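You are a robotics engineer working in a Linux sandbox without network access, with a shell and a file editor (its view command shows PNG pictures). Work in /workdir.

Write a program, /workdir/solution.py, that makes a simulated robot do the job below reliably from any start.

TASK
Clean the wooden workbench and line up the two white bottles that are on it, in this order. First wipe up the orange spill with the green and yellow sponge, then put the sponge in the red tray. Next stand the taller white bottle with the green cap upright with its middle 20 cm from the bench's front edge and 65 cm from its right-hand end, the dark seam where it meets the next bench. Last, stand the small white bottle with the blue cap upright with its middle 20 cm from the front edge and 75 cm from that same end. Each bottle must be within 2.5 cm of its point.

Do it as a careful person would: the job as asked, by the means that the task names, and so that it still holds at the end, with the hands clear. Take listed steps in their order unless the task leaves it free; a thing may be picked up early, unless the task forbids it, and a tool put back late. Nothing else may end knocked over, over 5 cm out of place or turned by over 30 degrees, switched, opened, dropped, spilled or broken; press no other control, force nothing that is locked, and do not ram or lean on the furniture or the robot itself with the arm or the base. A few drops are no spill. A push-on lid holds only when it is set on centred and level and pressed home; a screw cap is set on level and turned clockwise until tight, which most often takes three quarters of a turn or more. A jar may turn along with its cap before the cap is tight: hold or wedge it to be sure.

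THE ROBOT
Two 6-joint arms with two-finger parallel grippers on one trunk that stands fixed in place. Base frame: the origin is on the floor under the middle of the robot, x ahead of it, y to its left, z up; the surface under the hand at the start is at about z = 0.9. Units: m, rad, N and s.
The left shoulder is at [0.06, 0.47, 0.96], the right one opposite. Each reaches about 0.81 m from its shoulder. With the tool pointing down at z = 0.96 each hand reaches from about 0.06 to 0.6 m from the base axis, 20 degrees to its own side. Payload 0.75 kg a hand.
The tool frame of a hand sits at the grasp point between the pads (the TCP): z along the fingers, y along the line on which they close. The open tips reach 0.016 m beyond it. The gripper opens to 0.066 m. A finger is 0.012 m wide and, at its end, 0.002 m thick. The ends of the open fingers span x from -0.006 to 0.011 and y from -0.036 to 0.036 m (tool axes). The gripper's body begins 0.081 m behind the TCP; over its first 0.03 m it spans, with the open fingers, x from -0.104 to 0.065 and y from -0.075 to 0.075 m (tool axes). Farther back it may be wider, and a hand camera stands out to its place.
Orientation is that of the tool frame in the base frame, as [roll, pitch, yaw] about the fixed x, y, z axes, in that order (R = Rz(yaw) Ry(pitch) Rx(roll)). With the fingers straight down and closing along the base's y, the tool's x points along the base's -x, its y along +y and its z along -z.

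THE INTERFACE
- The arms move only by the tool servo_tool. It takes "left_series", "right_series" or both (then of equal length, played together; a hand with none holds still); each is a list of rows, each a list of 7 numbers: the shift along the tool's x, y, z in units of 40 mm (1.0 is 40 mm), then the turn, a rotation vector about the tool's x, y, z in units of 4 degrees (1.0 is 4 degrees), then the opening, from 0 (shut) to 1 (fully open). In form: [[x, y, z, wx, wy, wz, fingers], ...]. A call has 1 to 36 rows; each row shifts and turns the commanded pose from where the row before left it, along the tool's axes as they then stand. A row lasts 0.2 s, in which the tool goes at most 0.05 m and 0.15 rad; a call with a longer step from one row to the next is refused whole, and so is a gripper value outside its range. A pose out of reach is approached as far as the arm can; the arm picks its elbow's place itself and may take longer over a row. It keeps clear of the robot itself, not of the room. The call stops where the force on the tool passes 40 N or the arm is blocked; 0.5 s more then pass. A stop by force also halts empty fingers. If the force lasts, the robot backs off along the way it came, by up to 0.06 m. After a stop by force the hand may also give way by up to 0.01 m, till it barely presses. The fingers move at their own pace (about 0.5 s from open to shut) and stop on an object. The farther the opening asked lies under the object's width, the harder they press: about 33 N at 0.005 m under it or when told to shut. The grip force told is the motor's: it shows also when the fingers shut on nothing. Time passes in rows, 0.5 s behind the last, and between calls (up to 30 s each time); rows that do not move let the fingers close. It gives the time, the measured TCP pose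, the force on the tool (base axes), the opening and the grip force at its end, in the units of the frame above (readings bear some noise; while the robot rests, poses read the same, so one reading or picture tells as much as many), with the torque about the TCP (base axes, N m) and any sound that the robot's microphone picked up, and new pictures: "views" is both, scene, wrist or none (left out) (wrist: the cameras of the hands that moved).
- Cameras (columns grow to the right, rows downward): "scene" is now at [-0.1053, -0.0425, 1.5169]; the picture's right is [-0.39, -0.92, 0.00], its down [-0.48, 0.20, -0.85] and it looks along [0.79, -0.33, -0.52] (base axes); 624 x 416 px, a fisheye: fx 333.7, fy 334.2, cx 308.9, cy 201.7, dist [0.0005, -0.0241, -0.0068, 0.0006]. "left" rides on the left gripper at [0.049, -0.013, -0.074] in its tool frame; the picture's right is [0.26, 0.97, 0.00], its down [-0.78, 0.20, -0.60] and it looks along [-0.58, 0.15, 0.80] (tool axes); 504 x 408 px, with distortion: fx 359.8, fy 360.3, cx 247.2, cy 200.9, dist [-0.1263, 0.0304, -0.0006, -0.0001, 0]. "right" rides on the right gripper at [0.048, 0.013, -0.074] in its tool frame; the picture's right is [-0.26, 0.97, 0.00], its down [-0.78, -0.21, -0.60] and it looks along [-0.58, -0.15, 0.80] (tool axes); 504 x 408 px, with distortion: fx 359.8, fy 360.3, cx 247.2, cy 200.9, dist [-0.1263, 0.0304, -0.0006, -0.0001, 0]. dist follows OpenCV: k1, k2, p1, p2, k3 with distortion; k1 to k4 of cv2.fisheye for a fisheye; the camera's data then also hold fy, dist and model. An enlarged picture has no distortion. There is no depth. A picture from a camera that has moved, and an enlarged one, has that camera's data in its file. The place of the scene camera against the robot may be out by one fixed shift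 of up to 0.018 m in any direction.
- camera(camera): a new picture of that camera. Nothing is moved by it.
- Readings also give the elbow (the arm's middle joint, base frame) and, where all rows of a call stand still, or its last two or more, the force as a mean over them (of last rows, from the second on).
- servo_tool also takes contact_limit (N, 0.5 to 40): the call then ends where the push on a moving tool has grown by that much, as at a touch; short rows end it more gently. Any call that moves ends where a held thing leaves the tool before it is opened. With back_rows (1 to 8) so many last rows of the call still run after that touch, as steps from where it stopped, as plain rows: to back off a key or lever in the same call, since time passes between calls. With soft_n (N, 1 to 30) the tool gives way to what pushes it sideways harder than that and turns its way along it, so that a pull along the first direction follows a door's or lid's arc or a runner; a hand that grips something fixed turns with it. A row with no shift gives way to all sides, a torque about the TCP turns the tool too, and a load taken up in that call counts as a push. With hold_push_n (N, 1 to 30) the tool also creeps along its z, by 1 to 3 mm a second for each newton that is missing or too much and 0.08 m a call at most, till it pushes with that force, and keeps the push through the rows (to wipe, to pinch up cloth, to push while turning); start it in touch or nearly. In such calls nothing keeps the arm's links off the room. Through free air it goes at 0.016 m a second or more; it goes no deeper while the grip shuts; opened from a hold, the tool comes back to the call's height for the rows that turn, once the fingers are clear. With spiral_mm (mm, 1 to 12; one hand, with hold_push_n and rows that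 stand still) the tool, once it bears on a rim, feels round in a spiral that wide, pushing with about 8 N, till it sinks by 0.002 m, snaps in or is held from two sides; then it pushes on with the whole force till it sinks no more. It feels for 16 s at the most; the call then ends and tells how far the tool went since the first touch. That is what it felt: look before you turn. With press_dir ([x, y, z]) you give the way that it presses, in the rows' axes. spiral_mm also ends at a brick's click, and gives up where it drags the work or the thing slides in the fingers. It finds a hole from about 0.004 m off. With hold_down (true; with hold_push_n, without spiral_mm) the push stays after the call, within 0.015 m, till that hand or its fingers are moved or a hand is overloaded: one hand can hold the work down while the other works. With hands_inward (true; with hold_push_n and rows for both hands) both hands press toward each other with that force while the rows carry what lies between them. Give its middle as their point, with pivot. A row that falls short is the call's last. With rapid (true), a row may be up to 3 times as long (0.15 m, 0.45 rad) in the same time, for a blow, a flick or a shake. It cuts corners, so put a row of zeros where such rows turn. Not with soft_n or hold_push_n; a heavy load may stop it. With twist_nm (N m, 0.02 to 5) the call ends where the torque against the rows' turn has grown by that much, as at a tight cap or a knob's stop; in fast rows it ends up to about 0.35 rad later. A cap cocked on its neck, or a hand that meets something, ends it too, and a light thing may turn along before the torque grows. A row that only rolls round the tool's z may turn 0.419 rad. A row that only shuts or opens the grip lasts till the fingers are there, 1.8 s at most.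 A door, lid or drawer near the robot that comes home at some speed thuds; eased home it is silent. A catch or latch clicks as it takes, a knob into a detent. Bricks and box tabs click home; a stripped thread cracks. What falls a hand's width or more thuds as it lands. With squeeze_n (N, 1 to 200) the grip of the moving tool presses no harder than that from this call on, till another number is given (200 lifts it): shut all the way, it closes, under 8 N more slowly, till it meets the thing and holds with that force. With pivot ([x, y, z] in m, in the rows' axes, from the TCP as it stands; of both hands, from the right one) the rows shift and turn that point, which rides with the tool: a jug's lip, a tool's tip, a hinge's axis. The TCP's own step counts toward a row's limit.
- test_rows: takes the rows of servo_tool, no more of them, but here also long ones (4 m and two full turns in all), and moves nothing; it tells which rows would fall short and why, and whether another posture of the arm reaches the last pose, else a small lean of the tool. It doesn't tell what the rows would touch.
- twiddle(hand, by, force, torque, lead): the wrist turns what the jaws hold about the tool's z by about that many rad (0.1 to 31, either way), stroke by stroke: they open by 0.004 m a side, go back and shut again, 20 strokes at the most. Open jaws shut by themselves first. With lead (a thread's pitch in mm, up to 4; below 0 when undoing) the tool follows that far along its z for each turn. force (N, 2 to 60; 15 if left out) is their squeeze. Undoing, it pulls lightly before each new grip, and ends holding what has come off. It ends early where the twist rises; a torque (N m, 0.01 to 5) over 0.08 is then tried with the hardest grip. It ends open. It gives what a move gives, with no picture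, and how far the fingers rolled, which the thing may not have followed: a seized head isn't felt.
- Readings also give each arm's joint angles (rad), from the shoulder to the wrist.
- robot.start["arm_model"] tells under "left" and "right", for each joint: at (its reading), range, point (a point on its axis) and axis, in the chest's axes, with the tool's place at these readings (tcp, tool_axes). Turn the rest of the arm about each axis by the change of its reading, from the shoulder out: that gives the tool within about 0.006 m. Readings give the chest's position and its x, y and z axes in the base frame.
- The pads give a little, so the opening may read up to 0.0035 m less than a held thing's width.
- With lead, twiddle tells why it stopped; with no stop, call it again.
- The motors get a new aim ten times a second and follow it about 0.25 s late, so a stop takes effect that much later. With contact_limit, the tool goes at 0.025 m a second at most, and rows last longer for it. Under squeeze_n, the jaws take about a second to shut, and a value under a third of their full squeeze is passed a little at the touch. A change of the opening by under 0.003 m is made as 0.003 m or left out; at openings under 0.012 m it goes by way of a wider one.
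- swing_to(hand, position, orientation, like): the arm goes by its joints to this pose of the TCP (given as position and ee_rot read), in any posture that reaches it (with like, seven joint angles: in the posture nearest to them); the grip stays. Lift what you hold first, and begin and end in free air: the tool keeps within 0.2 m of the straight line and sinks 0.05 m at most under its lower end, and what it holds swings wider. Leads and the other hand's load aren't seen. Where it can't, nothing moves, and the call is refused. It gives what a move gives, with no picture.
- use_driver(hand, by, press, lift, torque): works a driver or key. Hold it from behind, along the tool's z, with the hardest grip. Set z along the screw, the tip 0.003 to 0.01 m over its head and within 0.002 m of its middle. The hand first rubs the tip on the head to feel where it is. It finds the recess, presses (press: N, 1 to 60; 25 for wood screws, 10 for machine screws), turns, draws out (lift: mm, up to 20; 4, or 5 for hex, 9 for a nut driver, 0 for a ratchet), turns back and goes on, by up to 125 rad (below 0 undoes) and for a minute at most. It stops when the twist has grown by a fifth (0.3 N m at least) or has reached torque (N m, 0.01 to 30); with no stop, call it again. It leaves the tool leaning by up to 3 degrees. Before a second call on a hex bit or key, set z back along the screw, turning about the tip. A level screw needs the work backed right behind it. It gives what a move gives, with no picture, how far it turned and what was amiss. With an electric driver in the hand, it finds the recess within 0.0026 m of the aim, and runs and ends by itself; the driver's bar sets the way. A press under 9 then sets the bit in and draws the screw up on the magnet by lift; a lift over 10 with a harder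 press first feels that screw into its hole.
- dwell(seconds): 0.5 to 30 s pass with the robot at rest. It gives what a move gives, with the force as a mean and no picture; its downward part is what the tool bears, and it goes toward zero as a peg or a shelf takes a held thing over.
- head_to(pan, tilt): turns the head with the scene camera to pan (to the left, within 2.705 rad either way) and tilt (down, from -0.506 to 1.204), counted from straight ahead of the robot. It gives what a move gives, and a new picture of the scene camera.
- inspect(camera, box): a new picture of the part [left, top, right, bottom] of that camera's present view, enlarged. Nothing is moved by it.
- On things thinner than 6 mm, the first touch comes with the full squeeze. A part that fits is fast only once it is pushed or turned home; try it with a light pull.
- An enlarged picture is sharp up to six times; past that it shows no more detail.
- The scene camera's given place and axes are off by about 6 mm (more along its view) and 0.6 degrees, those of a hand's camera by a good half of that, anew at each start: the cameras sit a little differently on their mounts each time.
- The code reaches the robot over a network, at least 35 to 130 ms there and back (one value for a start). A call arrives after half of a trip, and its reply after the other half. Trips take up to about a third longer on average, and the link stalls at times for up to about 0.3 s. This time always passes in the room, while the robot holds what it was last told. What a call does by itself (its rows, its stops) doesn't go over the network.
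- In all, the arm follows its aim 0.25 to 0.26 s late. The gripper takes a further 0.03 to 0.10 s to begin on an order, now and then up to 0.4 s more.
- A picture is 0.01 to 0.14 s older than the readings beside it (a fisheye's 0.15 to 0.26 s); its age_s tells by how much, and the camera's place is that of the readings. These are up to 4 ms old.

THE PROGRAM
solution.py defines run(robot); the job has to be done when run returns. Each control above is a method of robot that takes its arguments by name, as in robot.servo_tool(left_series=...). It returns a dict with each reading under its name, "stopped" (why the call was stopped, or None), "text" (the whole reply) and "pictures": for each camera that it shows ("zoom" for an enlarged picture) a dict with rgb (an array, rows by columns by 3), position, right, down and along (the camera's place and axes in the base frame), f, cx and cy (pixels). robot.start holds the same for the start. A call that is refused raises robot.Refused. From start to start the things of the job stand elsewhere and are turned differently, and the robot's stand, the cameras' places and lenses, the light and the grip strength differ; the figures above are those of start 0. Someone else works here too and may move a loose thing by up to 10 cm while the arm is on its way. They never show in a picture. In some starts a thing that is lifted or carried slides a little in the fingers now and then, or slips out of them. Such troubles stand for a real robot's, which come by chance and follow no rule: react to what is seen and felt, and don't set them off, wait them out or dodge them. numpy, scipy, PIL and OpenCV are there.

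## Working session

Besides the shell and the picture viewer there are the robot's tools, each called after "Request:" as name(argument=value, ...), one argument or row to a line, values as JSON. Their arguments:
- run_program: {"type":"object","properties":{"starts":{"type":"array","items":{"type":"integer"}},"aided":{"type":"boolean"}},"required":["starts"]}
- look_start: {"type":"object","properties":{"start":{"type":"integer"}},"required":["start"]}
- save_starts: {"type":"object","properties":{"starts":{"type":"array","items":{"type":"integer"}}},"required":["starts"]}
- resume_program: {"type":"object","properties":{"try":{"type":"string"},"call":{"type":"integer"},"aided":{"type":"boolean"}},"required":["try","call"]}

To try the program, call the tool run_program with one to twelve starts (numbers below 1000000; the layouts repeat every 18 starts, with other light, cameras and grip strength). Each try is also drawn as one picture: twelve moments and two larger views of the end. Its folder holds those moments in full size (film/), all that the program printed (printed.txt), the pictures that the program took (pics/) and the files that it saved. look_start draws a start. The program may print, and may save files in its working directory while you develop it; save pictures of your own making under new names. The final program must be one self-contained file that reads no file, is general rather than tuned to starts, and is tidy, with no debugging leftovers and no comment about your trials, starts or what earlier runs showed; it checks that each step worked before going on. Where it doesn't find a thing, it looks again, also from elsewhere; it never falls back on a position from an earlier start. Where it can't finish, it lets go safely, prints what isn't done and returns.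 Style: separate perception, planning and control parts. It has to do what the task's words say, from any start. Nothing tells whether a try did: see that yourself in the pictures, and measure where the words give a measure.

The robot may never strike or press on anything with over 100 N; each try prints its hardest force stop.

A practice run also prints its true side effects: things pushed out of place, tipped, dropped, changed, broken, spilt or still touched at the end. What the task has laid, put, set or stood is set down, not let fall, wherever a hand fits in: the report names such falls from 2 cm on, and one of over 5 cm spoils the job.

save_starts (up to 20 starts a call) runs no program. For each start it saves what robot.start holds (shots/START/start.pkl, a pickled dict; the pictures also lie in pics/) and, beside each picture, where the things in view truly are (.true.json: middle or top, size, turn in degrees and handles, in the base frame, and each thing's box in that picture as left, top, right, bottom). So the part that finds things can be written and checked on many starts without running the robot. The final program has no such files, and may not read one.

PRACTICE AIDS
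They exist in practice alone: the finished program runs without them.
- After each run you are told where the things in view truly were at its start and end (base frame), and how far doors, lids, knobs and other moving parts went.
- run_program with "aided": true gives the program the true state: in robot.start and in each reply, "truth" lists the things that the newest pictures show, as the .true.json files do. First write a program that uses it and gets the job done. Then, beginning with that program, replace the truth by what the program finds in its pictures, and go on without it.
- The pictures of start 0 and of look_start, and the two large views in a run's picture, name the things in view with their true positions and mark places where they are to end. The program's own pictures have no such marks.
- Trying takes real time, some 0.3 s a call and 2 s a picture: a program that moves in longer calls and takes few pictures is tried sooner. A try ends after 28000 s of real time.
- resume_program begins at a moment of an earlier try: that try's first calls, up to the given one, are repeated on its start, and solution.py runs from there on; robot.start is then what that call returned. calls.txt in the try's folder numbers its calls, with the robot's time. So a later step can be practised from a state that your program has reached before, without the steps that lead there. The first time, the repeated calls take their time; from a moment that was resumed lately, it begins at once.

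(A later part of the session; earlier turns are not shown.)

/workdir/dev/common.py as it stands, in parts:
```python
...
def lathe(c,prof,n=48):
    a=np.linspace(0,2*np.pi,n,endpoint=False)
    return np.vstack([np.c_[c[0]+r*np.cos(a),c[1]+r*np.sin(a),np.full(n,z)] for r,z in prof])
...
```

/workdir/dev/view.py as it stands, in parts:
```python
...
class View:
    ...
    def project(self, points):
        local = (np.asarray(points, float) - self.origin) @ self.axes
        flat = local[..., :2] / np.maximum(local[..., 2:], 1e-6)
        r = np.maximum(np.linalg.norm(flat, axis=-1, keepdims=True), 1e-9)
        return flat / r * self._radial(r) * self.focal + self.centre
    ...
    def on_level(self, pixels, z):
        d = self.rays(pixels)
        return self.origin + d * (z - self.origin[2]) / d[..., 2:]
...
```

```bash
cd /workdir; cat > dev/t1.py <<'E'
import sys,glob; sys.path.insert(0,'dev')
from common import *; from view import *
# side elevation of the bottles, from wrist pictures
L=pickle.load(open('runs/005_start0/log.pkl','rb'))
ims=[]
r=[r for n,r in L if n=='near'][-1]; v=View(r['pictures']['right'])
L3=pickle.load(open('runs/003_start0/log.pkl','rb')); z=[r for n,r in L3 if n=='zoom'][1]['pictures']['zoom']; v=View(z)
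TALL=[(0.0215,0),(0.024,0.003),(0.024,0.088),(0.022,0.093),(0.010,0.104),(0.010,0.106)]; TCAP=[(0.0115,0.106),(0.0035,0.13)]
SM=[(0.0145,0),(0.016,0.002),(0.016,0.060),(0.0145,0.064),(0.009,0.072)]; SCAP=[(0.0115,0.073),(0.003,0.09)]
def hull(v,P): return cv2.convexHull(v.project(P).astype(np.float32))[:,0]
im=cv2.resize(v.rgb[:,:,::-1],None,fx=2,fy=2,interpolation=cv2.INTER_CUBIC)
for prof,cap,tip,h in((TALL,TCAP,(158.5,31),0.13),(SM,SCAP,(226.5,369),0.09)):
    c=v.on_level(np.array(tip),0.9+h)
    for p in(prof,cap):
        H=hull(v,lathe(c,[(r,0.9+z) for r,z in p])); cv2.polylines(im,[((H*2+0.5)*8).astype(np.int32)],True,(0,0,255),1,cv2.LINE_AA,3)
im=im[30:1150,200:680]
# fingers
acc=[]
for i in range(18):
    s=pickle.load(open(f'shots/{i}/start.pkl','rb'))
    for c in('left','right'):
        acc.append(s['pictures'][c]['rgb'].astype(float))
a=np.vstack([np.mean(acc[0::2],0),np.mean(acc[1::2],0)])[:,:,::-1]; a=255*(a/255)**0.6
a=cv2.resize(a.astype(np.uint8),None,fx=1120/816,fy=1120/816)
cv2.imwrite('dev/v.png',np.hstack([im,a[:1120]]))
for i in range(0,18,3):
    s=pickle.load(open(f'shots/{i}/start.pkl','rb'))
    for c in('left','right'):
        p=s['pictures'][c]; R=Rot.from_euler('xyz',s[c+'_ee_rot']).as_matrix()
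        print(i,c,R.T@(p['position']-s[c+'_position']),R.T@p['along'],p['f'],p['cx'],p['cy'],s[c+'_finger_gap'])
E
python3 dev/t1.py
```

```text
0 left [ 0.0486 -0.0127 -0.0737] [-0.5766  0.1508  0.8029] 359.8 247.2 200.9 0.0659
0 right [ 0.0484  0.0128 -0.0749] [-0.575  -0.1539  0.8036] 359.8 247.2 200.9 0.0659
3 left [ 0.0486 -0.0129 -0.0739] [-0.5765  0.1527  0.8028] 359.8 247.2 200.9 0.066
3 right [ 0.0483  0.0131 -0.0742] [-0.5766 -0.1528  0.8025] 359.8 247.2 200.9 0.066
6 left [ 0.0489 -0.0127 -0.0739] [-0.5759  0.1548  0.8026] 359.8 247.2 200.9 0.066
6 right [ 0.0484  0.013  -0.0746] [-0.5759 -0.1515  0.8034] 359.8 247.2 200.9 0.066
9 left [ 0.0485 -0.0128 -0.0734] [-0.5781  0.1509  0.802 ] 359.8 247.2 200.9 0.066
9 right [ 0.0489  0.0131 -0.0747] [-0.5779 -0.1547  0.8013] 359.8 247.2 200.9 0.066
12 left [ 0.0482 -0.0126 -0.0738] [-0.5765  0.1537  0.8025] 359.8 247.2 200.9 0.066
12 right [ 0.0487  0.0128 -0.0747] [-0.5775 -0.1525  0.8021] 359.8 247.2 200.9 0.066
15 left [ 0.0485 -0.0125 -0.074 ] [-0.5782  0.1525  0.8015] 359.8 247.2 200.9 0.066
15 right [ 0.0485  0.0125 -0.0748] [-0.5781 -0.1526  0.8015] 359.8 247.2 200.9 0.066
```

View /workdir/dev/v.png

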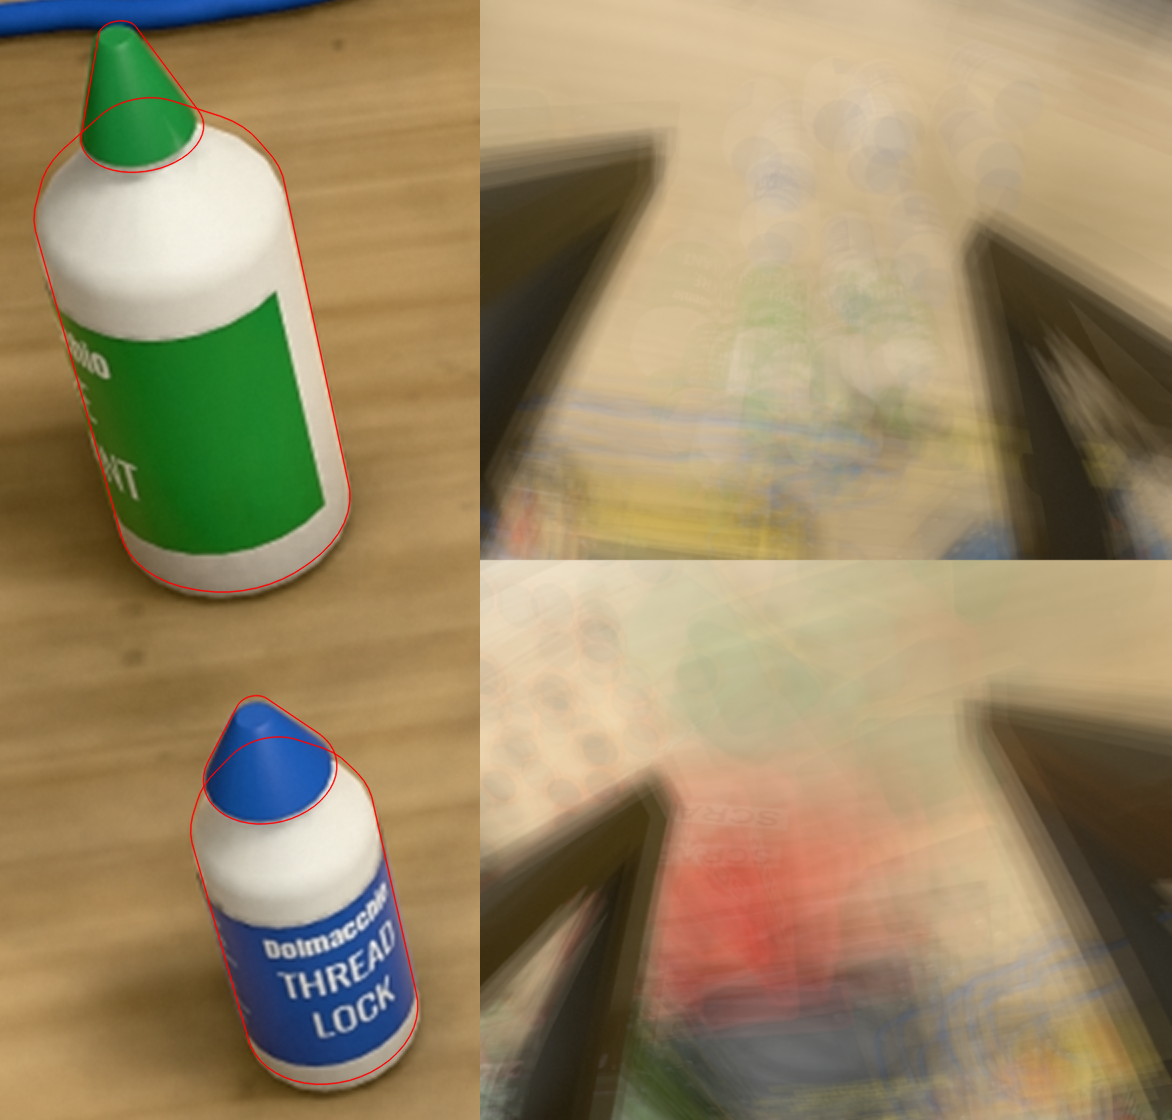

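```bash
cd /workdir; cat > dev/t2.py <<'E'
import sys,glob; sys.path.insert(0,'dev')
from common import *; from view import *
def hsv(rgb): return cv2.cvtColor((rgb/255).astype(np.float32),cv2.COLOR_RGB2HSV)
W=[];S=[];B=[]
for i in range(18):
    s=pickle.load(open(f'shots/{i}/start.pkl','rb')); row=[]
    for c in('scene','left','right'):
        rgb=s['pictures'][c]['rgb']; h=hsv(rgb)
        m=(h[...,0]>22)&(h[...,0]<50)&(h[...,1]>0.25)&(h[...,1]<0.7)&(h[...,2]>0.35)
        w=np.median(rgb[m],0); row.append('%3d %.2f %.2f'%(w[0],w[1]/w[0],w[2]/w[0]))
        if c!='scene': row.append('fing %d'%np.percentile(rgb[130:170,20:70].max(2) if c=='left' else rgb[140:180,430:480].max(2),90))
    print(i,' | '.join(row))
ims=[]
for d in sorted(glob.glob('runs/006_*')):
    L=pickle.load(open(d+'/log.pkl','rb'))
    Z=[View(r['pictures']['zoom']) for n,r in L if n=='zoom']
    rgb=Z[1].rgb if not d.endswith('t1') and not d.endswith('t2') else Z[0].rgb
    f=cv2.GaussianBlur(rgb.astype(np.float32),(0,0),1.2)[250:560]+1
    h=hsv(f); lg=np.log(f)
    a=(lg[...,0]-lg[...,1]); b=lg[...,1]-lg[...,2]
    sc=lambda x,lo,hi: cv2.applyColorMap(((x-lo)/(hi-lo)*255).clip(0,255).astype(np.uint8),cv2.COLORMAP_TURBO)
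    ims.append(np.hstack([f.astype(np.uint8)[:,:,::-1],sc(a,0.1,0.5),sc(h[...,0],25,45)]))
cv2.imwrite('dev/v.png',cv2.resize(np.vstack(ims),None,fx=0.8,fy=0.8))
E
python3 dev/t2.py
```

```text
0 147 0.80 0.48 | 173 0.79 0.50 | fing 32 | 180 0.84 0.58 | fing 29
1 202 0.81 0.51 | 200 0.80 0.52 | fing 36 | 207 0.81 0.54 | fing 41
2 168 0.77 0.47 | 172 0.81 0.53 | fing 28 | 245 0.82 0.55 | fing 46
3 139 0.81 0.47 | 170 0.76 0.48 | fing 37 | 206 0.81 0.53 | fing 39
4 155 0.84 0.54 | 201 0.80 0.52 | fing 46 | 209 0.83 0.55 | fing 38
5 154 0.84 0.55 | 181 0.84 0.55 | fing 33 | 187 0.82 0.56 | fing 34
6 146 0.82 0.51 | 168 0.82 0.54 | fing 29 | 191 0.82 0.54 | fing 35
7 169 0.81 0.52 | 199 0.80 0.53 | fing 43 | 232 0.78 0.54 | fing 50
8 162 0.81 0.51 | 157 0.80 0.51 | fing 26 | 197 0.78 0.50 | fing 37
9 151 0.79 0.48 | 180 0.81 0.53 | fing 33 | 169 0.83 0.54 | fing 27
10 146 0.79 0.49 | 178 0.80 0.53 | fing 38 | 178 0.87 0.62 | fing 36
11 147 0.85 0.52 | 195 0.83 0.53 | fing 42 | 176 0.80 0.52 | fing 31
12 146 0.79 0.47 | 189 0.82 0.53 | fing 43 | 213 0.78 0.54 | fing 46
13 145 0.79 0.49 | 164 0.80 0.52 | fing 33 | 185 0.79 0.54 | fing 34
14 153 0.80 0.48 | 172 0.80 0.49 | fing 35 | 197 0.81 0.55 | fing 38
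15 167 0.80 0.50 | 189 0.78 0.50 | fing 34 | 196 0.86 0.59 | fing 43
16 156 0.81 0.49 | 183 0.79 0.51 | fing 43 | 176 0.81 0.53 | fing 33
17 171 0.80 0.49 | 182 0.81 0.52 | fing 32 | 189 0.80 0.52 | fing 38
```

View /workdir/dev/v.png

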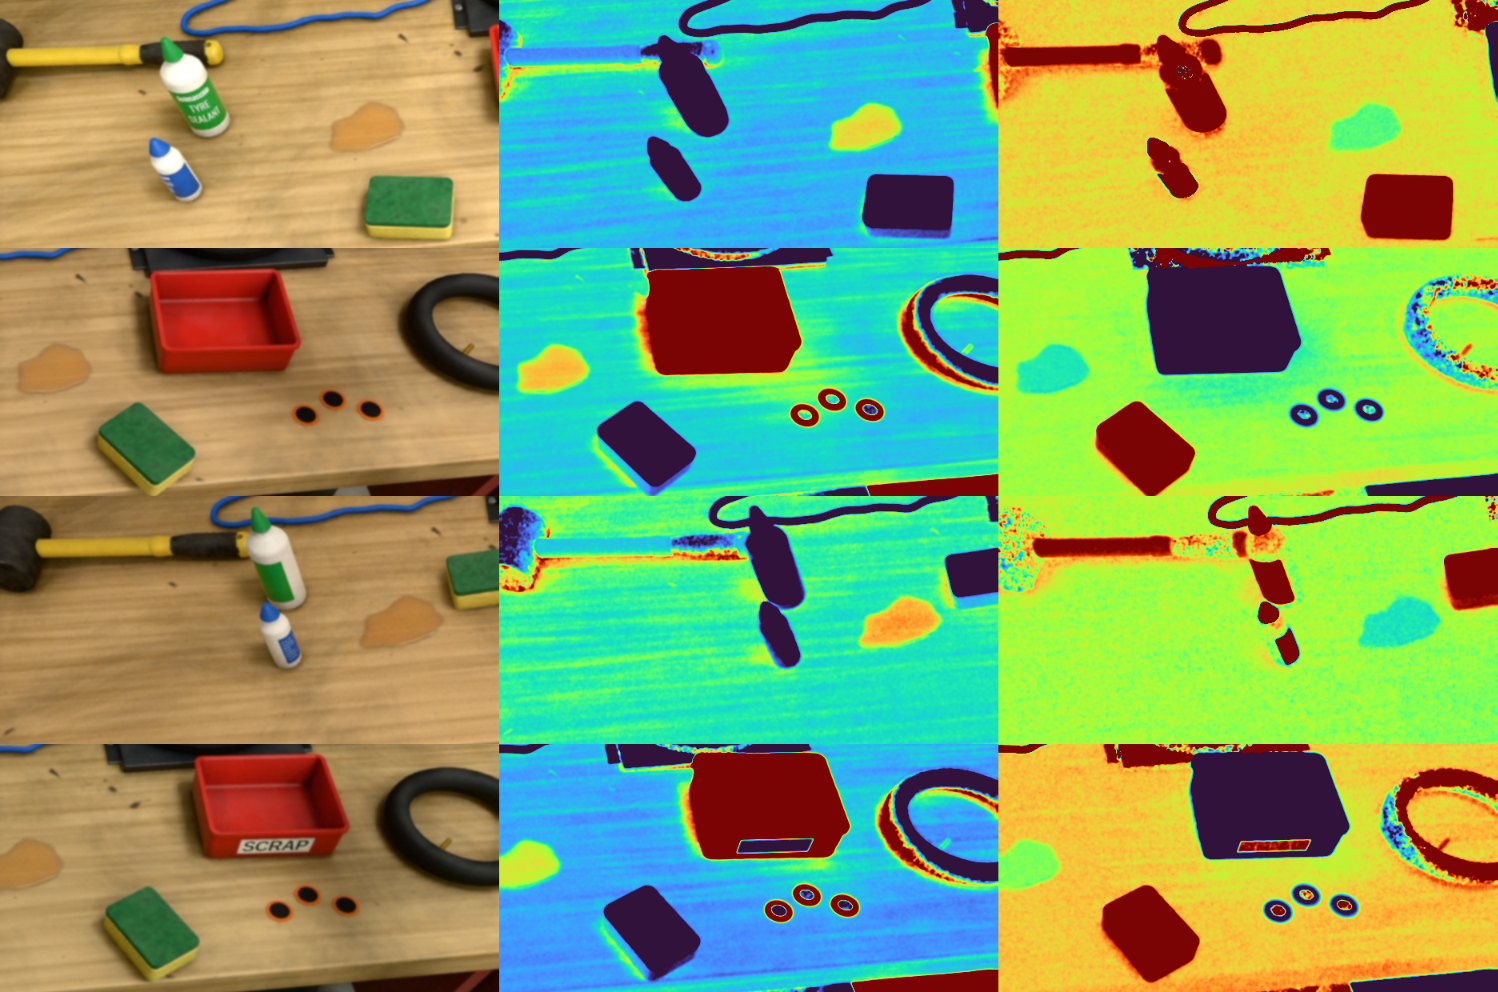

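```bash
mkdir -p /workdir/src; cd /workdir; cat > src/a_geometry.py <<'E'
"""Wipe up the spill, put the sponge in the red tray and line up the two white bottles.

The file has five parts: geometry, perception, planning, control and the job itself.
Lengths are in metres, angles in radians, and poses in the robot's base frame.
"""
from dataclasses import dataclass, replace
from functools import cached_property
from itertools import product

import cv2
import numpy as np
from scipy import ndimage
from scipy.optimize import least_squares
from scipy.spatial import cKDTree
from scipy.spatial.transform import Rotation

BENCH_Z = 0.9
UP = np.array([0.0, 0.0, 1.0])


class Setback(Exception):
    """A step did not work out; it may be tried again after a new look."""


# ======================================================================================
# Geometry: poses and the shapes of the things
# ======================================================================================

def unit(vectors):
    return vectors / np.maximum(np.linalg.norm(vectors, axis=-1, keepdims=True), 1e-9)


def turn(rotation_vector):
    return Rotation.from_rotvec(rotation_vector).as_matrix()


def heading_of(vector):
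    return np.arctan2(vector[1], vector[0])


def level_direction(heading):
    return np.array([np.cos(heading), np.sin(heading), 0.0])


def wrapped(angle):
    return (angle + np.pi) % (2 * np.pi) - np.pi


@dataclass(frozen=True, eq=False)
class Pose:
    position: np.ndarray
    axes: np.ndarray

    @staticmethod
    def level(position, heading=0.0):
        return Pose(np.asarray(position, float), turn(heading * UP))

    @staticmethod
    def motion(rotation_vector, shift, pivot):
        """The motion that turns about the pivot and then shifts."""
        axes = turn(rotation_vector)
        return Pose(pivot - axes @ pivot + shift, axes)

    def __matmul__(self, other):
        return Pose(self.apply(other.position), self.axes @ other.axes)

    def apply(self, points):
        return np.asarray(points, float) @ self.axes.T + self.position

    def inverse(self):
        return Pose(-self.axes.T @ self.position, self.axes.T)

    def shifted(self, shift):
        return Pose(self.position + shift, self.axes)

    def rotation_to(self, other):
        return Rotation.from_matrix(other.axes @ self.axes.T).as_rotvec()

    def distance_to(self, other):
        return np.linalg.norm(other.position - self.position)

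    def steps_to(self, other, length, angle):
        """Evenly spaced poses up to the other one, none further apart than given."""
        shift, rotation = other.position - self.position, self.rotation_to(other)
        count = int(np.ceil(max(np.linalg.norm(shift) / length, np.linalg.norm(rotation) / angle, 1)))
        return [Pose(self.position + shift * t, turn(rotation * t) @ self.axes)
                for t in np.arange(1, count + 1) / count]

    @property
    def lean(self):
        """The angle between the pose's z axis and the vertical."""
        return np.arccos(np.clip(self.axes[2, 2], -1, 1))


IDENTITY = Pose.level((0, 0, 0))


def lathe(profile, count=32):
    """Rings of points about the z axis, one for each (radius, height)."""
    angles = np.linspace(0, 2 * np.pi, count, endpoint=False)
    return np.array([(r * np.cos(a), r * np.sin(a), z) for r, z in profile for a in angles])


def slab(length, width, corner, heights):
    """Rounded rectangles of points, one at each height."""
    points = []
    for quarter, (sx, sy) in enumerate(((1, 1), (-1, 1), (-1, -1), (1, -1))):
        for a in (quarter + np.linspace(0, 1, 5)) * np.pi / 2:
            x = sx * (length / 2 - corner) + corner * np.cos(a)
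            y = sy * (width / 2 - corner) + corner * np.sin(a)
            points += [(x, y, z) for z in heights]
    return np.array(points)


def box_skin(low, high, spacing, lid=True):
    """Points all over the faces of a box."""
    ticks = [np.linspace(a, b, int(np.ceil((b - a) / spacing)) + 1) for a, b in zip(low, high)]
    points = np.stack(np.meshgrid(*ticks), -1).reshape(-1, 3)
    at_high = np.isclose(points, high)
    at_high[:, 2] &= lid
    return points[(np.isclose(points, low) | at_high).any(axis=1)]


@dataclass(frozen=True, eq=False)
class Bottle:
    """A white bottle with a coloured cap. Its frame is at the foot, with z toward the cap."""
    name: str
    colour: str
    body: tuple
    cap: tuple
    grip_height: float

    @property
    def radius(self):
        return max(r for r, _ in self.body)

    @property
    def width(self):
        return 2 * self.radius

    @property
    def height(self):
        return self.cap[-1][1]

    def radius_at(self, height):
        radii, heights = np.transpose(self.body + self.cap)
        return np.interp(height, heights, radii)

    @cached_property
    def skin(self):
        heights = np.linspace(0, self.height, int(self.height / 0.007))
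        return lathe(zip(self.radius_at(heights), heights), 16)

    def parts(self, colours):
        """The convex parts, each with the mask of the colours that it can have."""
        own = colours.mask(self.colour)
        return [(lathe(self.cap), own), (lathe(self.body), own | colours.mask("white"))]


class Sponge:
    """The frame is at the middle, with x along the length and z toward the green face."""
    name = "sponge"
    length, width, height = 0.09, 0.06, 0.032
    corner = np.array([length, width, height]) / 2
    skin = box_skin(-corner, corner, 0.008)
    green_layer = np.vstack([slab(length, width, 0.007, (0.009, 0.014)),
                             slab(length - 0.003, width - 0.003, 0.006, (0.016,))])
    whole = slab(length, width, 0.007, (-0.015, 0.015))

    def parts(self, colours):
        return [(self.green_layer, colours.mask("green"))]


class Tray:
    """The frame is under the middle, with x along the length."""
    name = "red tray"
    length, width, height, floor = 0.16, 0.13, 0.045, 0.003
    skin = np.vstack([box_skin((-0.08, -0.065, 0), (0.08, 0.065, 0.045), 0.006, lid=False),
                      box_skin((-0.074, -0.059, 0), (0.074, 0.059, 0.045), 0.006, lid=False)])
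    whole = np.vstack([slab(length, width, 0.008, (0.041, 0.045)),
                       slab(length - 0.007, width - 0.007, 0.008, (0.0,))])

    def parts(self, colours):
        return [(self.whole, colours.mask("red"))]


SPONGE, TRAY = Sponge(), Tray()
TALL_BOTTLE = Bottle("tall bottle", "green",
                     ((0.022, 0), (0.024, 0.003), (0.024, 0.087), (0.022, 0.092), (0.009, 0.104)),
                     ((0.011, 0.106), (0.003, 0.13)), grip_height=0.07)
SMALL_BOTTLE = Bottle("small bottle", "blue",
                      ((0.0145, 0), (0.016, 0.002), (0.016, 0.059), (0.0145, 0.063), (0.009, 0.071)),
                      ((0.011, 0.073), (0.003, 0.09)), grip_height=0.045)
BOTTLES = (TALL_BOTTLE, SMALL_BOTTLE)
E
cat > src/b_perception.py <<'E'


# ======================================================================================
# Perception: pictures, colours and fitting shapes to them
# ======================================================================================

WOOD_RGB = np.array([0.70, 0.565, 0.36])
WOOD_HUE = 36.2


class Colours:
    """The colour classes of a picture, white-balanced on the bench's wood."""

    def __init__(self, rgb):
        image = cv2.GaussianBlur(rgb.astype(np.float32) / 255, (0, 0), 0.8)
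        hue, saturation, value = cv2.split(cv2.cvtColor(image, cv2.COLOR_RGB2HSV))
        wood = (abs(hue - WOOD_HUE) < 9) & (abs(saturation - 0.48) < 0.17) & (value > 0.35)
        if wood.mean() > 0.02:
            image *= (WOOD_RGB / np.median(image[wood], axis=0)).astype(np.float32)
        self.hue, self.saturation, self.value = cv2.split(cv2.cvtColor(image, cv2.COLOR_RGB2HSV))

    def mask(self, name):
        hue, saturation, value = self.hue, self.saturation, self.value
        if name == "dark":
            return value < 0.25
        if name == "white":
            return (saturation < 0.3) & (value > 0.42)
        middle, spread, least_saturation, least_value = {
            "green": (128, 50, 0.25, 0.10), "blue": (220, 28, 0.35, 0.15), "red": (357, 17, 0.5, 0.16),
            "yellow": (58, 13, 0.4, 0.35), "wood": (WOOD_HUE, 10, 0.3, 0.28)}[name]
        return ((abs((hue - middle + 180) % 360 - 180) < spread)
                & (saturation > least_saturation) & (value > least_value))


class View:
    """A picture with its lens and the pose of its camera (x right, y down, z along)."""

    def __init__(self, picture, camera=None):
        self.rgb = np.ascontiguousarray(picture["rgb"])
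        axes = np.transpose([picture["right"], picture["down"], picture["along"]])
        self.camera = camera or Pose(np.array(picture["position"], float),
                                     Rotation.from_matrix(axes).as_matrix())
        self.focal = np.array([picture["f"], picture.get("fy", picture["f"])], float)
        self.centre = np.array([picture["cx"], picture["cy"]], float)
        self.size = np.array(self.rgb.shape[1::-1])
        self.lens, self.distortion = picture.get("model"), picture.get("dist")

    @cached_property
    def colours(self):
        return Colours(self.rgb)

    def _distorted(self, r):
        k = self.distortion
        if self.lens == "fisheye":
            a = np.arctan(r)
            return a * (1 + k[0] * a**2 + k[1] * a**4 + k[2] * a**6 + k[3] * a**8)
        if self.lens == "radial":
            return r * (1 + k[0] * r**2 + k[1] * r**4 + k[4] * r**6)
        return r

    def _flat(self, points):
        local = (np.asarray(points, float) - self.camera.position) @ self.camera.axes
        return local[..., :2] / np.maximum(local[..., 2:], 0.005)

    def project(self, points):
        flat = self._flat(points)
        radius = np.linalg.norm(flat, axis=-1, keepdims=True)
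        return unit(flat) * self._distorted(radius) * self.focal + self.centre

    def rays(self, pixels):
        bent = (np.asarray(pixels, float) - self.centre) / self.focal
        radius = np.linalg.norm(bent, axis=-1, keepdims=True)
        table = np.tan(np.linspace(0, 1.25, 2000))
        flat = unit(bent) * np.interp(radius, self._distorted(table), table)
        return unit(np.concatenate([flat, np.ones_like(radius)], -1) @ self.camera.axes.T)

    def on_level(self, pixels, z):
        return meet_level(self.camera.position, self.rays(pixels), z)

    def sample(self, image, points):
        """The image's values where the points show; NaN outside the picture."""
        return sample_pixels(image, self.project(points))

    def outline(self, solid, spacing=0.0015):
        """Points along the outline of a convex solid, and their outward normals in the picture."""
        corners = solid[cv2.convexHull(self._flat(solid).astype(np.float32), returnPoints=False)[:, 0]]
        edges = np.roll(corners, -1, axis=0) - corners
        lengths = np.maximum(np.linalg.norm(edges, axis=1), 1e-9)
        ends = np.cumsum(lengths)
        along = np.arange(spacing / 2, ends[-1], spacing)
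        index = np.searchsorted(ends, along)
        points = corners[index] + edges[index] * (1 - (ends[index] - along) / lengths[index])[:, None]
        tangents = unit(self.project(points + 1e-4 * unit(edges[index])) - self.project(points))
        return points, np.stack([tangents[:, 1], -tangents[:, 0]], axis=1)

    def silhouette(self, solid):
        mask = np.zeros(self.rgb.shape[:2], np.uint8)
        pixels = np.clip(self.project(self.outline(solid, 0.003)[0]), -2000, 3000)
        cv2.fillPoly(mask, [np.round(pixels * 8).astype(np.int32)], 1, shift=3)
        return mask > 0


def meet_level(origin, rays, z):
    return origin + rays * (z - origin[2]) / rays[..., 2:]


def sample_pixels(image, pixels):
    if image.ndim == 3:
        return np.stack([sample_pixels(image[..., c], pixels) for c in range(image.shape[2])], -1)
    return ndimage.map_coordinates(image.astype(np.float32), [pixels[..., 1], pixels[..., 0]],
                                   order=1, cval=np.nan)


def morph(mask, operation, size):
    kernel = cv2.getStructuringElement(cv2.MORPH_ELLIPSE, (size, size))
    return cv2.morphologyEx(mask.astype(np.uint8), operation, kernel) > 0


def blobs(mask, least_area):
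    count, labels, stats, _ = cv2.connectedComponentsWithStats(mask.astype(np.uint8))
    return [labels == i for i in range(1, count) if stats[i, cv2.CC_STAT_AREA] >= least_area]


def pixels_of(mask):
    return np.argwhere(mask)[:, ::-1].astype(float)


def overlap(a, b):
    return (a & b).sum() / max((a | b).sum(), 1)


def match_edges(view, solid, image, reach):
    """Pairs points of a solid's outline with the nearest places where the image falls from 1 to 0.

    Returns the points, their normals, the matched pixels, and how many points were in sight.
    """
    points, normals = view.outline(solid)
    pixels = view.project(points)
    offsets = np.arange(-reach - 3, reach + 4)
    profiles = sample_pixels(image, pixels[:, None] + offsets[:, None] * normals[:, None])
    fall = ndimage.correlate1d(profiles, np.array([1, 1, 1, 0, -1, -1, -1]) / 3, axis=1)[:, 3:-3]
    in_sight = np.isfinite(fall[:, reach])
    fall = np.nan_to_num(fall)
    peak = (fall * (1 - 0.4 * abs(offsets[3:-3]) / reach)).argmax(axis=1)
    rows = np.flatnonzero(in_sight & (fall[np.arange(len(peak)), peak] > 0.6))
    window = np.nan_to_num(profiles[rows[:, None], peak[rows, None] + np.arange(7)])
    offset = offsets[3:-3][peak[rows]] + window.sum(axis=1) - 3.5
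    return points[rows], normals[rows], pixels[rows] + offset[:, None] * normals[rows], in_sight.sum()


def fit_pose(view, parts, pose, pivot, turn_spread, shift_spread, reaches=(12, 6, 3, 3), hidden=None):
    """Moves a thing till its outline lies on the colour edges in the view.

    The spreads say how far it may be expected to turn about the pivot and to shift, by axis.
    Returns the pose and the share of the visible outline that has an edge under it.
    """
    spread = np.concatenate([np.broadcast_to(turn_spread, 3), np.broadcast_to(shift_spread, 3)])
    images = [cv2.GaussianBlur(mask.astype(np.float32), (0, 0), 0.6) for _, mask in parts]
    if hidden is not None:
        images = [np.where(hidden, np.nan, image) for image in images]
    state, support = np.zeros(6), 0.0

    def moved(x):
        return Pose.motion(x[:3] * spread[:3], x[3:] * spread[3:], pivot) @ pose

    for reach in reaches:
        now = moved(state)
        found = [match_edges(view, now.apply(solid), image, reach) for (solid, _), image in zip(parts, images)]
        points, normals, targets = (np.vstack([f[i] for f in found]) for i in range(3))
        if len(points) < 15:
            return now, 0.0
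        points = now.inverse().apply(points)
        softness, weight = max(1.0, reach / 3), np.sqrt(min(1.0, 40 / len(points)))

        def misfit(x):
            return ((view.project(moved(x).apply(points)) - targets) * normals).sum(axis=1)

        def residuals(x):
            error = misfit(x) / softness
            return np.concatenate([weight * softness * np.sign(error) * np.sqrt(np.log1p(error**2)), x])

        state = least_squares(residuals, state, diff_step=None, method="lm", max_nfev=150).x
        support = (abs(misfit(state)) < 2.5).sum() / sum(f[3] for f in found)
    return moved(state), support


# ---- Straight edges: the robot's deck and the bench -------------------------------------

DECK_Z, DECK_BACK, DECK_FRONT, DECK_SIDE = 0.8828, -0.2325, 0.1549, 0.5583


def colour_step(strip):
    return np.linalg.norm(ndimage.gaussian_filter1d(strip, 1.5, axis=1, order=1), axis=2)


def rising_step(strip):
    return ndimage.gaussian_filter1d(strip, 3, axis=1, order=1).clip(0)


def dark_line(strip):
    smooth = ndimage.gaussian_filter1d(strip, 1.5, axis=1)
    return (np.minimum(np.roll(smooth, 9, axis=1), np.roll(smooth, -9, axis=1)) - smooth).clip(0)


def trace_line(view, image, start, end, across, reach, respond, most_slant=0.05):
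    """Points on the strongest straight feature within reach of a level line, a millimetre at a time.

    Returns None if no feature runs along a good part of the line.
    """
    start, end, across = np.array([start, end, across], float)
    length, step, slack = np.linalg.norm(end - start), 0.001, 4
    along, offsets = np.linspace(0, 1, int(length / 0.004)), np.arange(-reach, reach, step)
    points = start + along[:, None, None] * (end - start) + offsets[:, None] * across
    response = np.nan_to_num(respond(view.sample(image, points)))
    capped = np.minimum(response, np.percentile(response.max(axis=1), 50))

    def sheared(slant):
        return np.round(slant * length * (along - 0.5) / step).astype(int)

    def sums(slant):
        columns = np.arange(len(offsets)) + sheared(slant)[:, None]
        return np.take_along_axis(capped, columns.clip(0, len(offsets) - 1), axis=1).sum(axis=0)

    slant = max(np.arange(-most_slant, most_slant, 0.002), key=lambda s: sums(s).max())
    found, strengths = [], []
    for row, column in enumerate(sums(slant).argmax() + sheared(slant)):
        if slack <= column < len(offsets) - slack:
            peak = column - slack + response[row, column - slack:column + slack + 1].argmax()
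            if abs(peak - column) < slack:
                before, top, after = response[row, peak - 1:peak + 2]
                fraction = 0.5 * (before - after) / min(before - 2 * top + after, -1e-9)
                found.append(points[row, peak] + fraction * step * across)
                strengths.append(top)
    if len(found) < 0.25 * len(along):
        return None
    return np.array(found)[np.array(strengths) > 0.3 * np.percentile(strengths, 80)]


def calibrate_on_deck(view):
    """The head camera's true pose, from the outline of the robot's own deck; None if that fails."""
    given, spread = view.camera, np.array([0.012] * 3 + [0.014] * 3)
    back, front, side = DECK_BACK + 0.02, DECK_FRONT - 0.01, DECK_SIDE - 0.02
    edges = [((back, DECK_SIDE), (front, DECK_SIDE), 1), ((back, -DECK_SIDE), (front, -DECK_SIDE), 1),
             ((DECK_BACK, -side), (DECK_BACK, side), 0), ((DECK_FRONT, -side), (DECK_FRONT, side), 0)]
    state = np.zeros(6)

    def camera(x):
        return Pose.motion(x[:3] * spread[:3], x[3:] * spread[3:], given.position) @ given

    def misfits(x, sightings):
        pose = camera(x)
        return [meet_level(pose.position, rays @ pose.axes.T, DECK_Z)[:, axis] - value
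                for rays, axis, value in sightings]

    for count, reach in ((3, 0.06), (4, 0.012)):
        sightings = []
        for start, end, axis in edges[:count]:
            points = trace_line(view, view.rgb, (*start, DECK_Z), (*end, DECK_Z), np.eye(3)[axis],
                                reach, colour_step)
            if points is None:
                return None
            sightings.append((unit(points - view.camera.position) @ view.camera.axes, axis, start[axis]))
        state = least_squares(
            lambda x: np.concatenate([m * 1000 * np.sqrt(20 / len(m)) for m in misfits(x, sightings)] + [0.5 * x]),
            state, loss="soft_l1", f_scale=0.4).x
        view.camera = camera(state)
    worst = max(np.median(abs(m)) for m in misfits(state, sightings))
    return view.camera if worst < 0.0015 and abs(state).max() < 4 else None


def line_through(points):
    """The middle and the direction of a level line through points, ignoring strays."""
    dx, dy, x, y = cv2.fitLine(points[:, :2].astype(np.float32) * 1000, cv2.DIST_HUBER, 1.0, 0.01, 1e-4).ravel()
    return np.array([x / 1000, y / 1000, BENCH_Z]), np.array([dx, dy, 0.0])


def find_bench_front(view):
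    """A pose on the line where the bench's wood ends toward the robot: x inward, y to the left."""
    points = trace_line(view, view.colours.mask("wood"), (0.28, -0.5, BENCH_Z), (0.28, 0.4, BENCH_Z),
                        (1, 0, 0), 0.14, rising_step, most_slant=0.15)
    if points is None or len(points) < 100:
        return None
    middle, direction = line_through(points)
    return Pose.level(middle, heading_of(direction * np.sign(direction[1])) - np.pi / 2)


def find_bench_corner(view, front):
    """The top's front right corner (x inward, y to the left), where the seam bends down the front face."""
    inward, left = front.axes[:, 0], front.axes[:, 1]
    start = front.position + (-0.72 - front.position[1]) * left + 0.04 * inward
    value = view.colours.value
    points = trace_line(view, value, start, start + 0.25 * inward, left, 0.27, dark_line, most_slant=0.03)
    if points is None or len(points) < 40:
        return None
    seam = front.inverse().apply(points)[:, 1]
    seam = np.polyval(np.polyfit(front.inverse().apply(points)[:, 0], seam, 1), 0.02)
    insets, depths = np.arange(-0.02, 0.07, 0.001), np.arange(0.003, 0.022, 0.002)
    face = front.apply([[(inset, seam, -depth) for inset in insets] for depth in depths])
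    darkness = np.nan_to_num(dark_line(view.sample(value, face))).mean(axis=0)
    if darkness.max() < 0.08:
        return None
    return front @ Pose.level((insets[darkness.argmax()], seam + 0.0035, 0))


# ---- The things, seen from the head ----------------------------------------------------------

FLAT_TURNS, FLAT_SHIFTS = (1e-4, 1e-4, 0.3), (0.02, 0.02, 1e-5)


def within_work_area(points):
    return (points[..., 0] > 0.17) & (points[..., 0] < 0.72) & (abs(points[..., 1]) < 0.58)


def axes_along(direction):
    """Axes with z along the direction and y level."""
    if abs(direction[2]) > 0.999:
        return np.eye(3)
    sideways = unit(np.cross(UP, direction))
    return np.stack([np.cross(sideways, direction), sideways, direction], axis=1)


def bottle_likeness(view, bottle, feet, directions):
    """How well bottles with these feet and axes would match the view's colours, from 0 to 1."""
    own, white = view.colours.mask(bottle.colour), view.colours.mask("white")
    sideways = unit(np.cross(directions, feet - view.camera.position))

    def share(mask, heights, sides, margin=0.0):
        marks = np.array([(h, s * (bottle.radius_at(h) + margin)) for h in heights for s in sides])
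        points = feet[:, None] + marks[:, :1] * directions[:, None] + marks[:, 1:] * sideways[:, None]
        seen = view.sample(mask, points)
        return (np.nansum(seen, axis=1) + 0.25) / (np.isfinite(seen).sum(axis=1) + 0.5)

    cap = np.linspace(bottle.cap[0][1] + 0.002, bottle.height - 0.004, 3)
    shoulder = bottle.body[2][1]
    trunk = np.linspace(0.004, shoulder, 6)
    return (share(own, cap, (-0.5, 0, 0.5)) * share(own | white, trunk, (-0.75, 0, 0.75))
            * share(white, (shoulder - 0.004, shoulder), (-0.75, 0.75))
            * (1 - 0.7 * share(own, cap, (-1, 1), 0.005)) * (1 - 0.7 * share(own | white, trunk, (-1, 1), 0.005)))


def find_bottle(view, bottle):
    """The pose of a standing or lying bottle, or None."""
    pixels = pixels_of(view.colours.mask(bottle.colour))
    pixels = pixels[(pixels % 2 == 0).all(axis=1)]
    cap_height = (bottle.cap[0][1] + bottle.height) / 2
    best = (0.0, None)
    for direction in [UP] + [level_direction(a) for a in np.radians(np.arange(0, 360, 10))]:
        standing = direction is UP
        caps = view.on_level(pixels, BENCH_Z + (cap_height if standing else bottle.radius))
        feet = caps[within_work_area(caps)] - cap_height * direction
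        shoulders = view.sample(view.colours.mask("white"), feet + bottle.body[2][1] * direction)
        feet = feet if standing else feet[shoulders > 0.5]
        if len(feet):
            likeness = bottle_likeness(view, bottle, feet, np.tile(direction, (len(feet), 1)))
            score = likeness.max() * (1.0 if standing else 0.85)
            if score > best[0]:
                best = (score, Pose(feet[likeness.argmax()], axes_along(direction)))
    score, pose = best
    if score < 0.3:
        return None
    return fit_pose(view, bottle.parts(view.colours), pose, pose.position, FLAT_TURNS, FLAT_SHIFTS, (5, 3, 3))[0]


def find_flat_thing(view, thing, mask, frame_z, middle_z):
    """The best match of a level thing to a blob of the mask, with its overlap."""
    parts = thing.parts(view.colours)
    solid = parts[0][0]
    best = (0.0, None)
    for blob in blobs(morph(mask, cv2.MORPH_OPEN, 5), 200):
        middle = view.on_level(pixels_of(blob).mean(axis=0), middle_z)
        guesses = [Pose.level((*middle[:2], frame_z), a) for a in np.radians(np.arange(0, 180, 15))]
        overlaps = [overlap(view.silhouette(guess.apply(solid)), blob) for guess in guesses]
        if within_work_area(middle) and max(overlaps) > 0.35:
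            pose = guesses[np.argmax(overlaps)]
            pose = fit_pose(view, parts, pose, pose.position, FLAT_TURNS, FLAT_SHIFTS)[0]
            best = max(best, (overlap(view.silhouette(pose.apply(solid)), blob), pose), key=lambda b: b[0])
    return best


def find_tray(view):
    match, pose = find_flat_thing(view, TRAY, view.colours.mask("red"), BENCH_Z, BENCH_Z + 0.025)
    return pose if match > 0.5 else None


def find_sponge(view, covered):
    match, pose = find_flat_thing(view, SPONGE, view.colours.mask("green") & ~covered,
                                  BENCH_Z + SPONGE.height / 2, BENCH_Z + SPONGE.height)
    return pose if match > 0.55 else None


def silhouettes(view, places, margin):
    covered = np.zeros(view.rgb.shape[:2], bool)
    for thing, pose in places.items():
        covered |= view.silhouette(pose.apply(thing.skin))
    return morph(covered, cv2.MORPH_DILATE, 2 * margin + 1)


def find_things(view):
    """The poses of those of the job's things that the view shows."""
    places = {bottle: find_bottle(view, bottle) for bottle in BOTTLES}
    places = {thing: pose for thing, pose in places.items() if pose}
    places.update({SPONGE: find_sponge(view, silhouettes(view, places, 2)), TRAY: find_tray(view)})
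    return {thing: pose for thing, pose in places.items() if pose}
E
cat > dev/load.py <<'E'
import glob,sys,pickle,json,time
sys.path.insert(0,'/workdir/dev')
src=''.join(open(f).read() for f in sorted(glob.glob('/workdir/src/*.py')))
open('/workdir/dev/core.py','w').write(src)
from core import *
import core
np.set_printoptions(precision=4,suppress=True,linewidth=170)
def draw(v,im,solid,col=(0,0,255),s=1):
    for p in v.project(v.outline(solid)[0]):
        if np.abs(p).max()<3000: cv2.circle(im,(int((p[0]+.5)*s),int((p[1]+.5)*s)),0,col,-1)
def truthd(T): return {t['name']:t for t in T}
E
cat > dev/t3.py <<'E'
from load import *
for d in sorted(glob.glob('runs/006_*')):
    L=pickle.load(open(d+'/log.pkl','rb')); H=[r for n,r in L if n=='head'][0]; T=truthd(H['truth'])
    t=time.time(); v=View(H['pictures']['scene']); g=v.camera; cam=calibrate_on_deck(v)
    print(d,(cam.position-g.position)*1000,np.degrees(g.rotation_to(cam)),round(time.time()-t,2))
    Z=[View(r['pictures']['zoom'],cam) for n,r in L if n=='zoom']
    f=find_bench_front(v); c=find_bench_corner(Z[2],f); top=T['tyre bench top']['top']
    print('  corner err',(c.position-[top[0]-0.148,top[1]-0.75,0.9])*1000,np.degrees(heading_of(c.axes[:,0])), 'front',f.position)
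    for z in [v]+Z[:2]:
        t=time.time(); P=find_things(z)
        print('  ',[(k.name,np.round((p.position[:2]-T[{'tall bottle':'tyre sealant bottle','small bottle':'thread lock bottle'}.get(k.name,k.name)]['centre'][:2])*1000,1).tolist(),int(np.degrees(heading_of(p.axes[:,0]))),int(np.degrees(p.lean))) for k,p in P.items()],round(time.time()-t,2))
E
python3 dev/t3.py
```

```text
runs/006_start1 [-5.3487 -5.0267  3.8323] [ 0.0101 -0.256  -0.4085] 0.11
  corner err [-2.5274 -0.7367  0.    ] -0.06521896967708461 front [ 0.1971 -0.0452  0.9   ]
   [('tall bottle', [5.1, 2.0], 7, 0), ('small bottle', [4.5, 2.5], 0, 0), ('sponge', [2.7, 1.1], 81, 0), ('red tray', [8.0, -0.3], 91, 0)] 0.88
   [('tall bottle', [0.9, -0.5], 12, 0), ('small bottle', [1.5, 0.2], 5, 0), ('sponge', [-1.0, 1.7], 81, 0)] 1.19
   [('sponge', [-4.0, -29.8], 73, 0), ('red tray', [2.2, -2.5], 91, 0)] 1.0
runs/006_start12 [ -4.5349 -16.6373  14.1069] [-0.6404 -0.2794 -0.4645] 0.1
  corner err [-0.6208  0.7379  0.    ] -0.05989142451630267 front [ 0.1971 -0.0502  0.9   ]
   [('tall bottle', [3.2, 1.0], 13, 0), ('small bottle', [3.1, 1.6], 7, 0), ('sponge', [1.8, 1.3], 33, 0), ('red tray', [5.2, -0.8], 86, 0)] 0.67
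   [('tall bottle', [1.1, 0.0], 11, 0), ('small bottle', [1.4, 0.4], -10, 0)] 0.82
   [('sponge', [-0.9, 0.4], 33, 0), ('red tray', [1.9, -2.8], 86, 0)] 0.73Traceback (most recent call last):
  File "/workdir/dev/t3.py", line 5, in <module>
    print(d,(cam.position-g.position)*1000,np.degrees(g.rotation_to(cam)),round(time.time()-t,2))
             ^^^^^^^^^^^^
AttributeError: 'NoneType' object has no attribute 'position'
```

```bash
cd /workdir; cat > dev/t4.py <<'E'
from load import *
import inspect
s=inspect.getsource(core.calibrate_on_deck).replace("    return view.camera if worst","    print(state,[round(float(np.median(abs(m)))*1000,2) for m in misfits(state, sightings)],[len(m[0]) for m in sightings])\n    return view.camera if worst").replace("                return None","                print('none',start,count); return None")
exec(s,core.__dict__)
ims=[]
for d in sorted(glob.glob('runs/006_*')):
    L=pickle.load(open(d+'/log.pkl','rb')); H=[r for n,r in L if n=='head'][0]
    v=View(H['pictures']['scene']); cam=core.calibrate_on_deck(v)
    if d.endswith('t1') or d.endswith('t12'):
        z=[View(r['pictures']['zoom'],cam) for n,r in L if n=='zoom'][1]
        P=find_things(z); im=cv2.resize(z.rgb[:,:,::-1],None,fx=2,fy=2)
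        red=cv2.resize(z.colours.mask('red').astype(np.uint8),None,fx=2,fy=2); im[cv2.morphologyEx(red,cv2.MORPH_GRADIENT,np.ones((2,2)))>0]=(255,255,0)
        for k,p in P.items():
            for so,m in k.parts(z.colours): draw(z,im,p.apply(so),(255,255,255),2)
        ims.append(im[480:1150,0:800])
cv2.imwrite('dev/v.png',np.hstack(ims))
for i in range(18):
    s=pickle.load(open(f'shots/{i}/start.pkl','rb'))
    if s['head pan, tilt'][1]>1.0: core.calibrate_on_deck(View(s['pictures']['scene']))
E
python3 dev/t4.py
```

```text
[ 0.0147 -0.3724 -0.5941 -0.3821 -0.359   0.2737] [0.45, 0.39, 0.14, 0.44] [68, 62, 145, 232]
[-0.9314 -0.4063 -0.6756 -0.3239 -1.1884  1.0076] [0.5, 0.34, 0.11, 0.47] [73, 60, 142, 207]
none (-0.2325, -0.5383) 4
[-0.7524 -0.8162 -0.6883 -0.2248 -0.3823  0.317 ] [0.34, 0.25, 0.11, 0.52] [75, 63, 123, 235]
[-0.1056 -0.3238 -0.5134 -0.2817 -0.3123  0.3149] [0.68, 0.34, 0.1, 0.36] [67, 64, 227, 239]
[-0.2201  0.0358 -0.1018  0.6144 -0.8685 -0.2093] [0.45, 0.26, 0.15, 0.49] [66, 61, 202, 240]
[-0.4319  0.1396  0.7846 -0.3468  0.0932  0.2453] [0.31, 0.25, 0.14, 0.52] [71, 62, 210, 234]
[ 3.4265 -1.3263  0.5568 -4.7593 -2.4755 -0.2398] [0.7, 0.27, 1.57, 1.55] [51, 51, 190, 181]
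[ 0.4384  0.2724 -0.0704  0.3695 -0.2605  0.6127] [0.3, 0.34, 0.14, 0.43] [69, 62, 204, 240]
```

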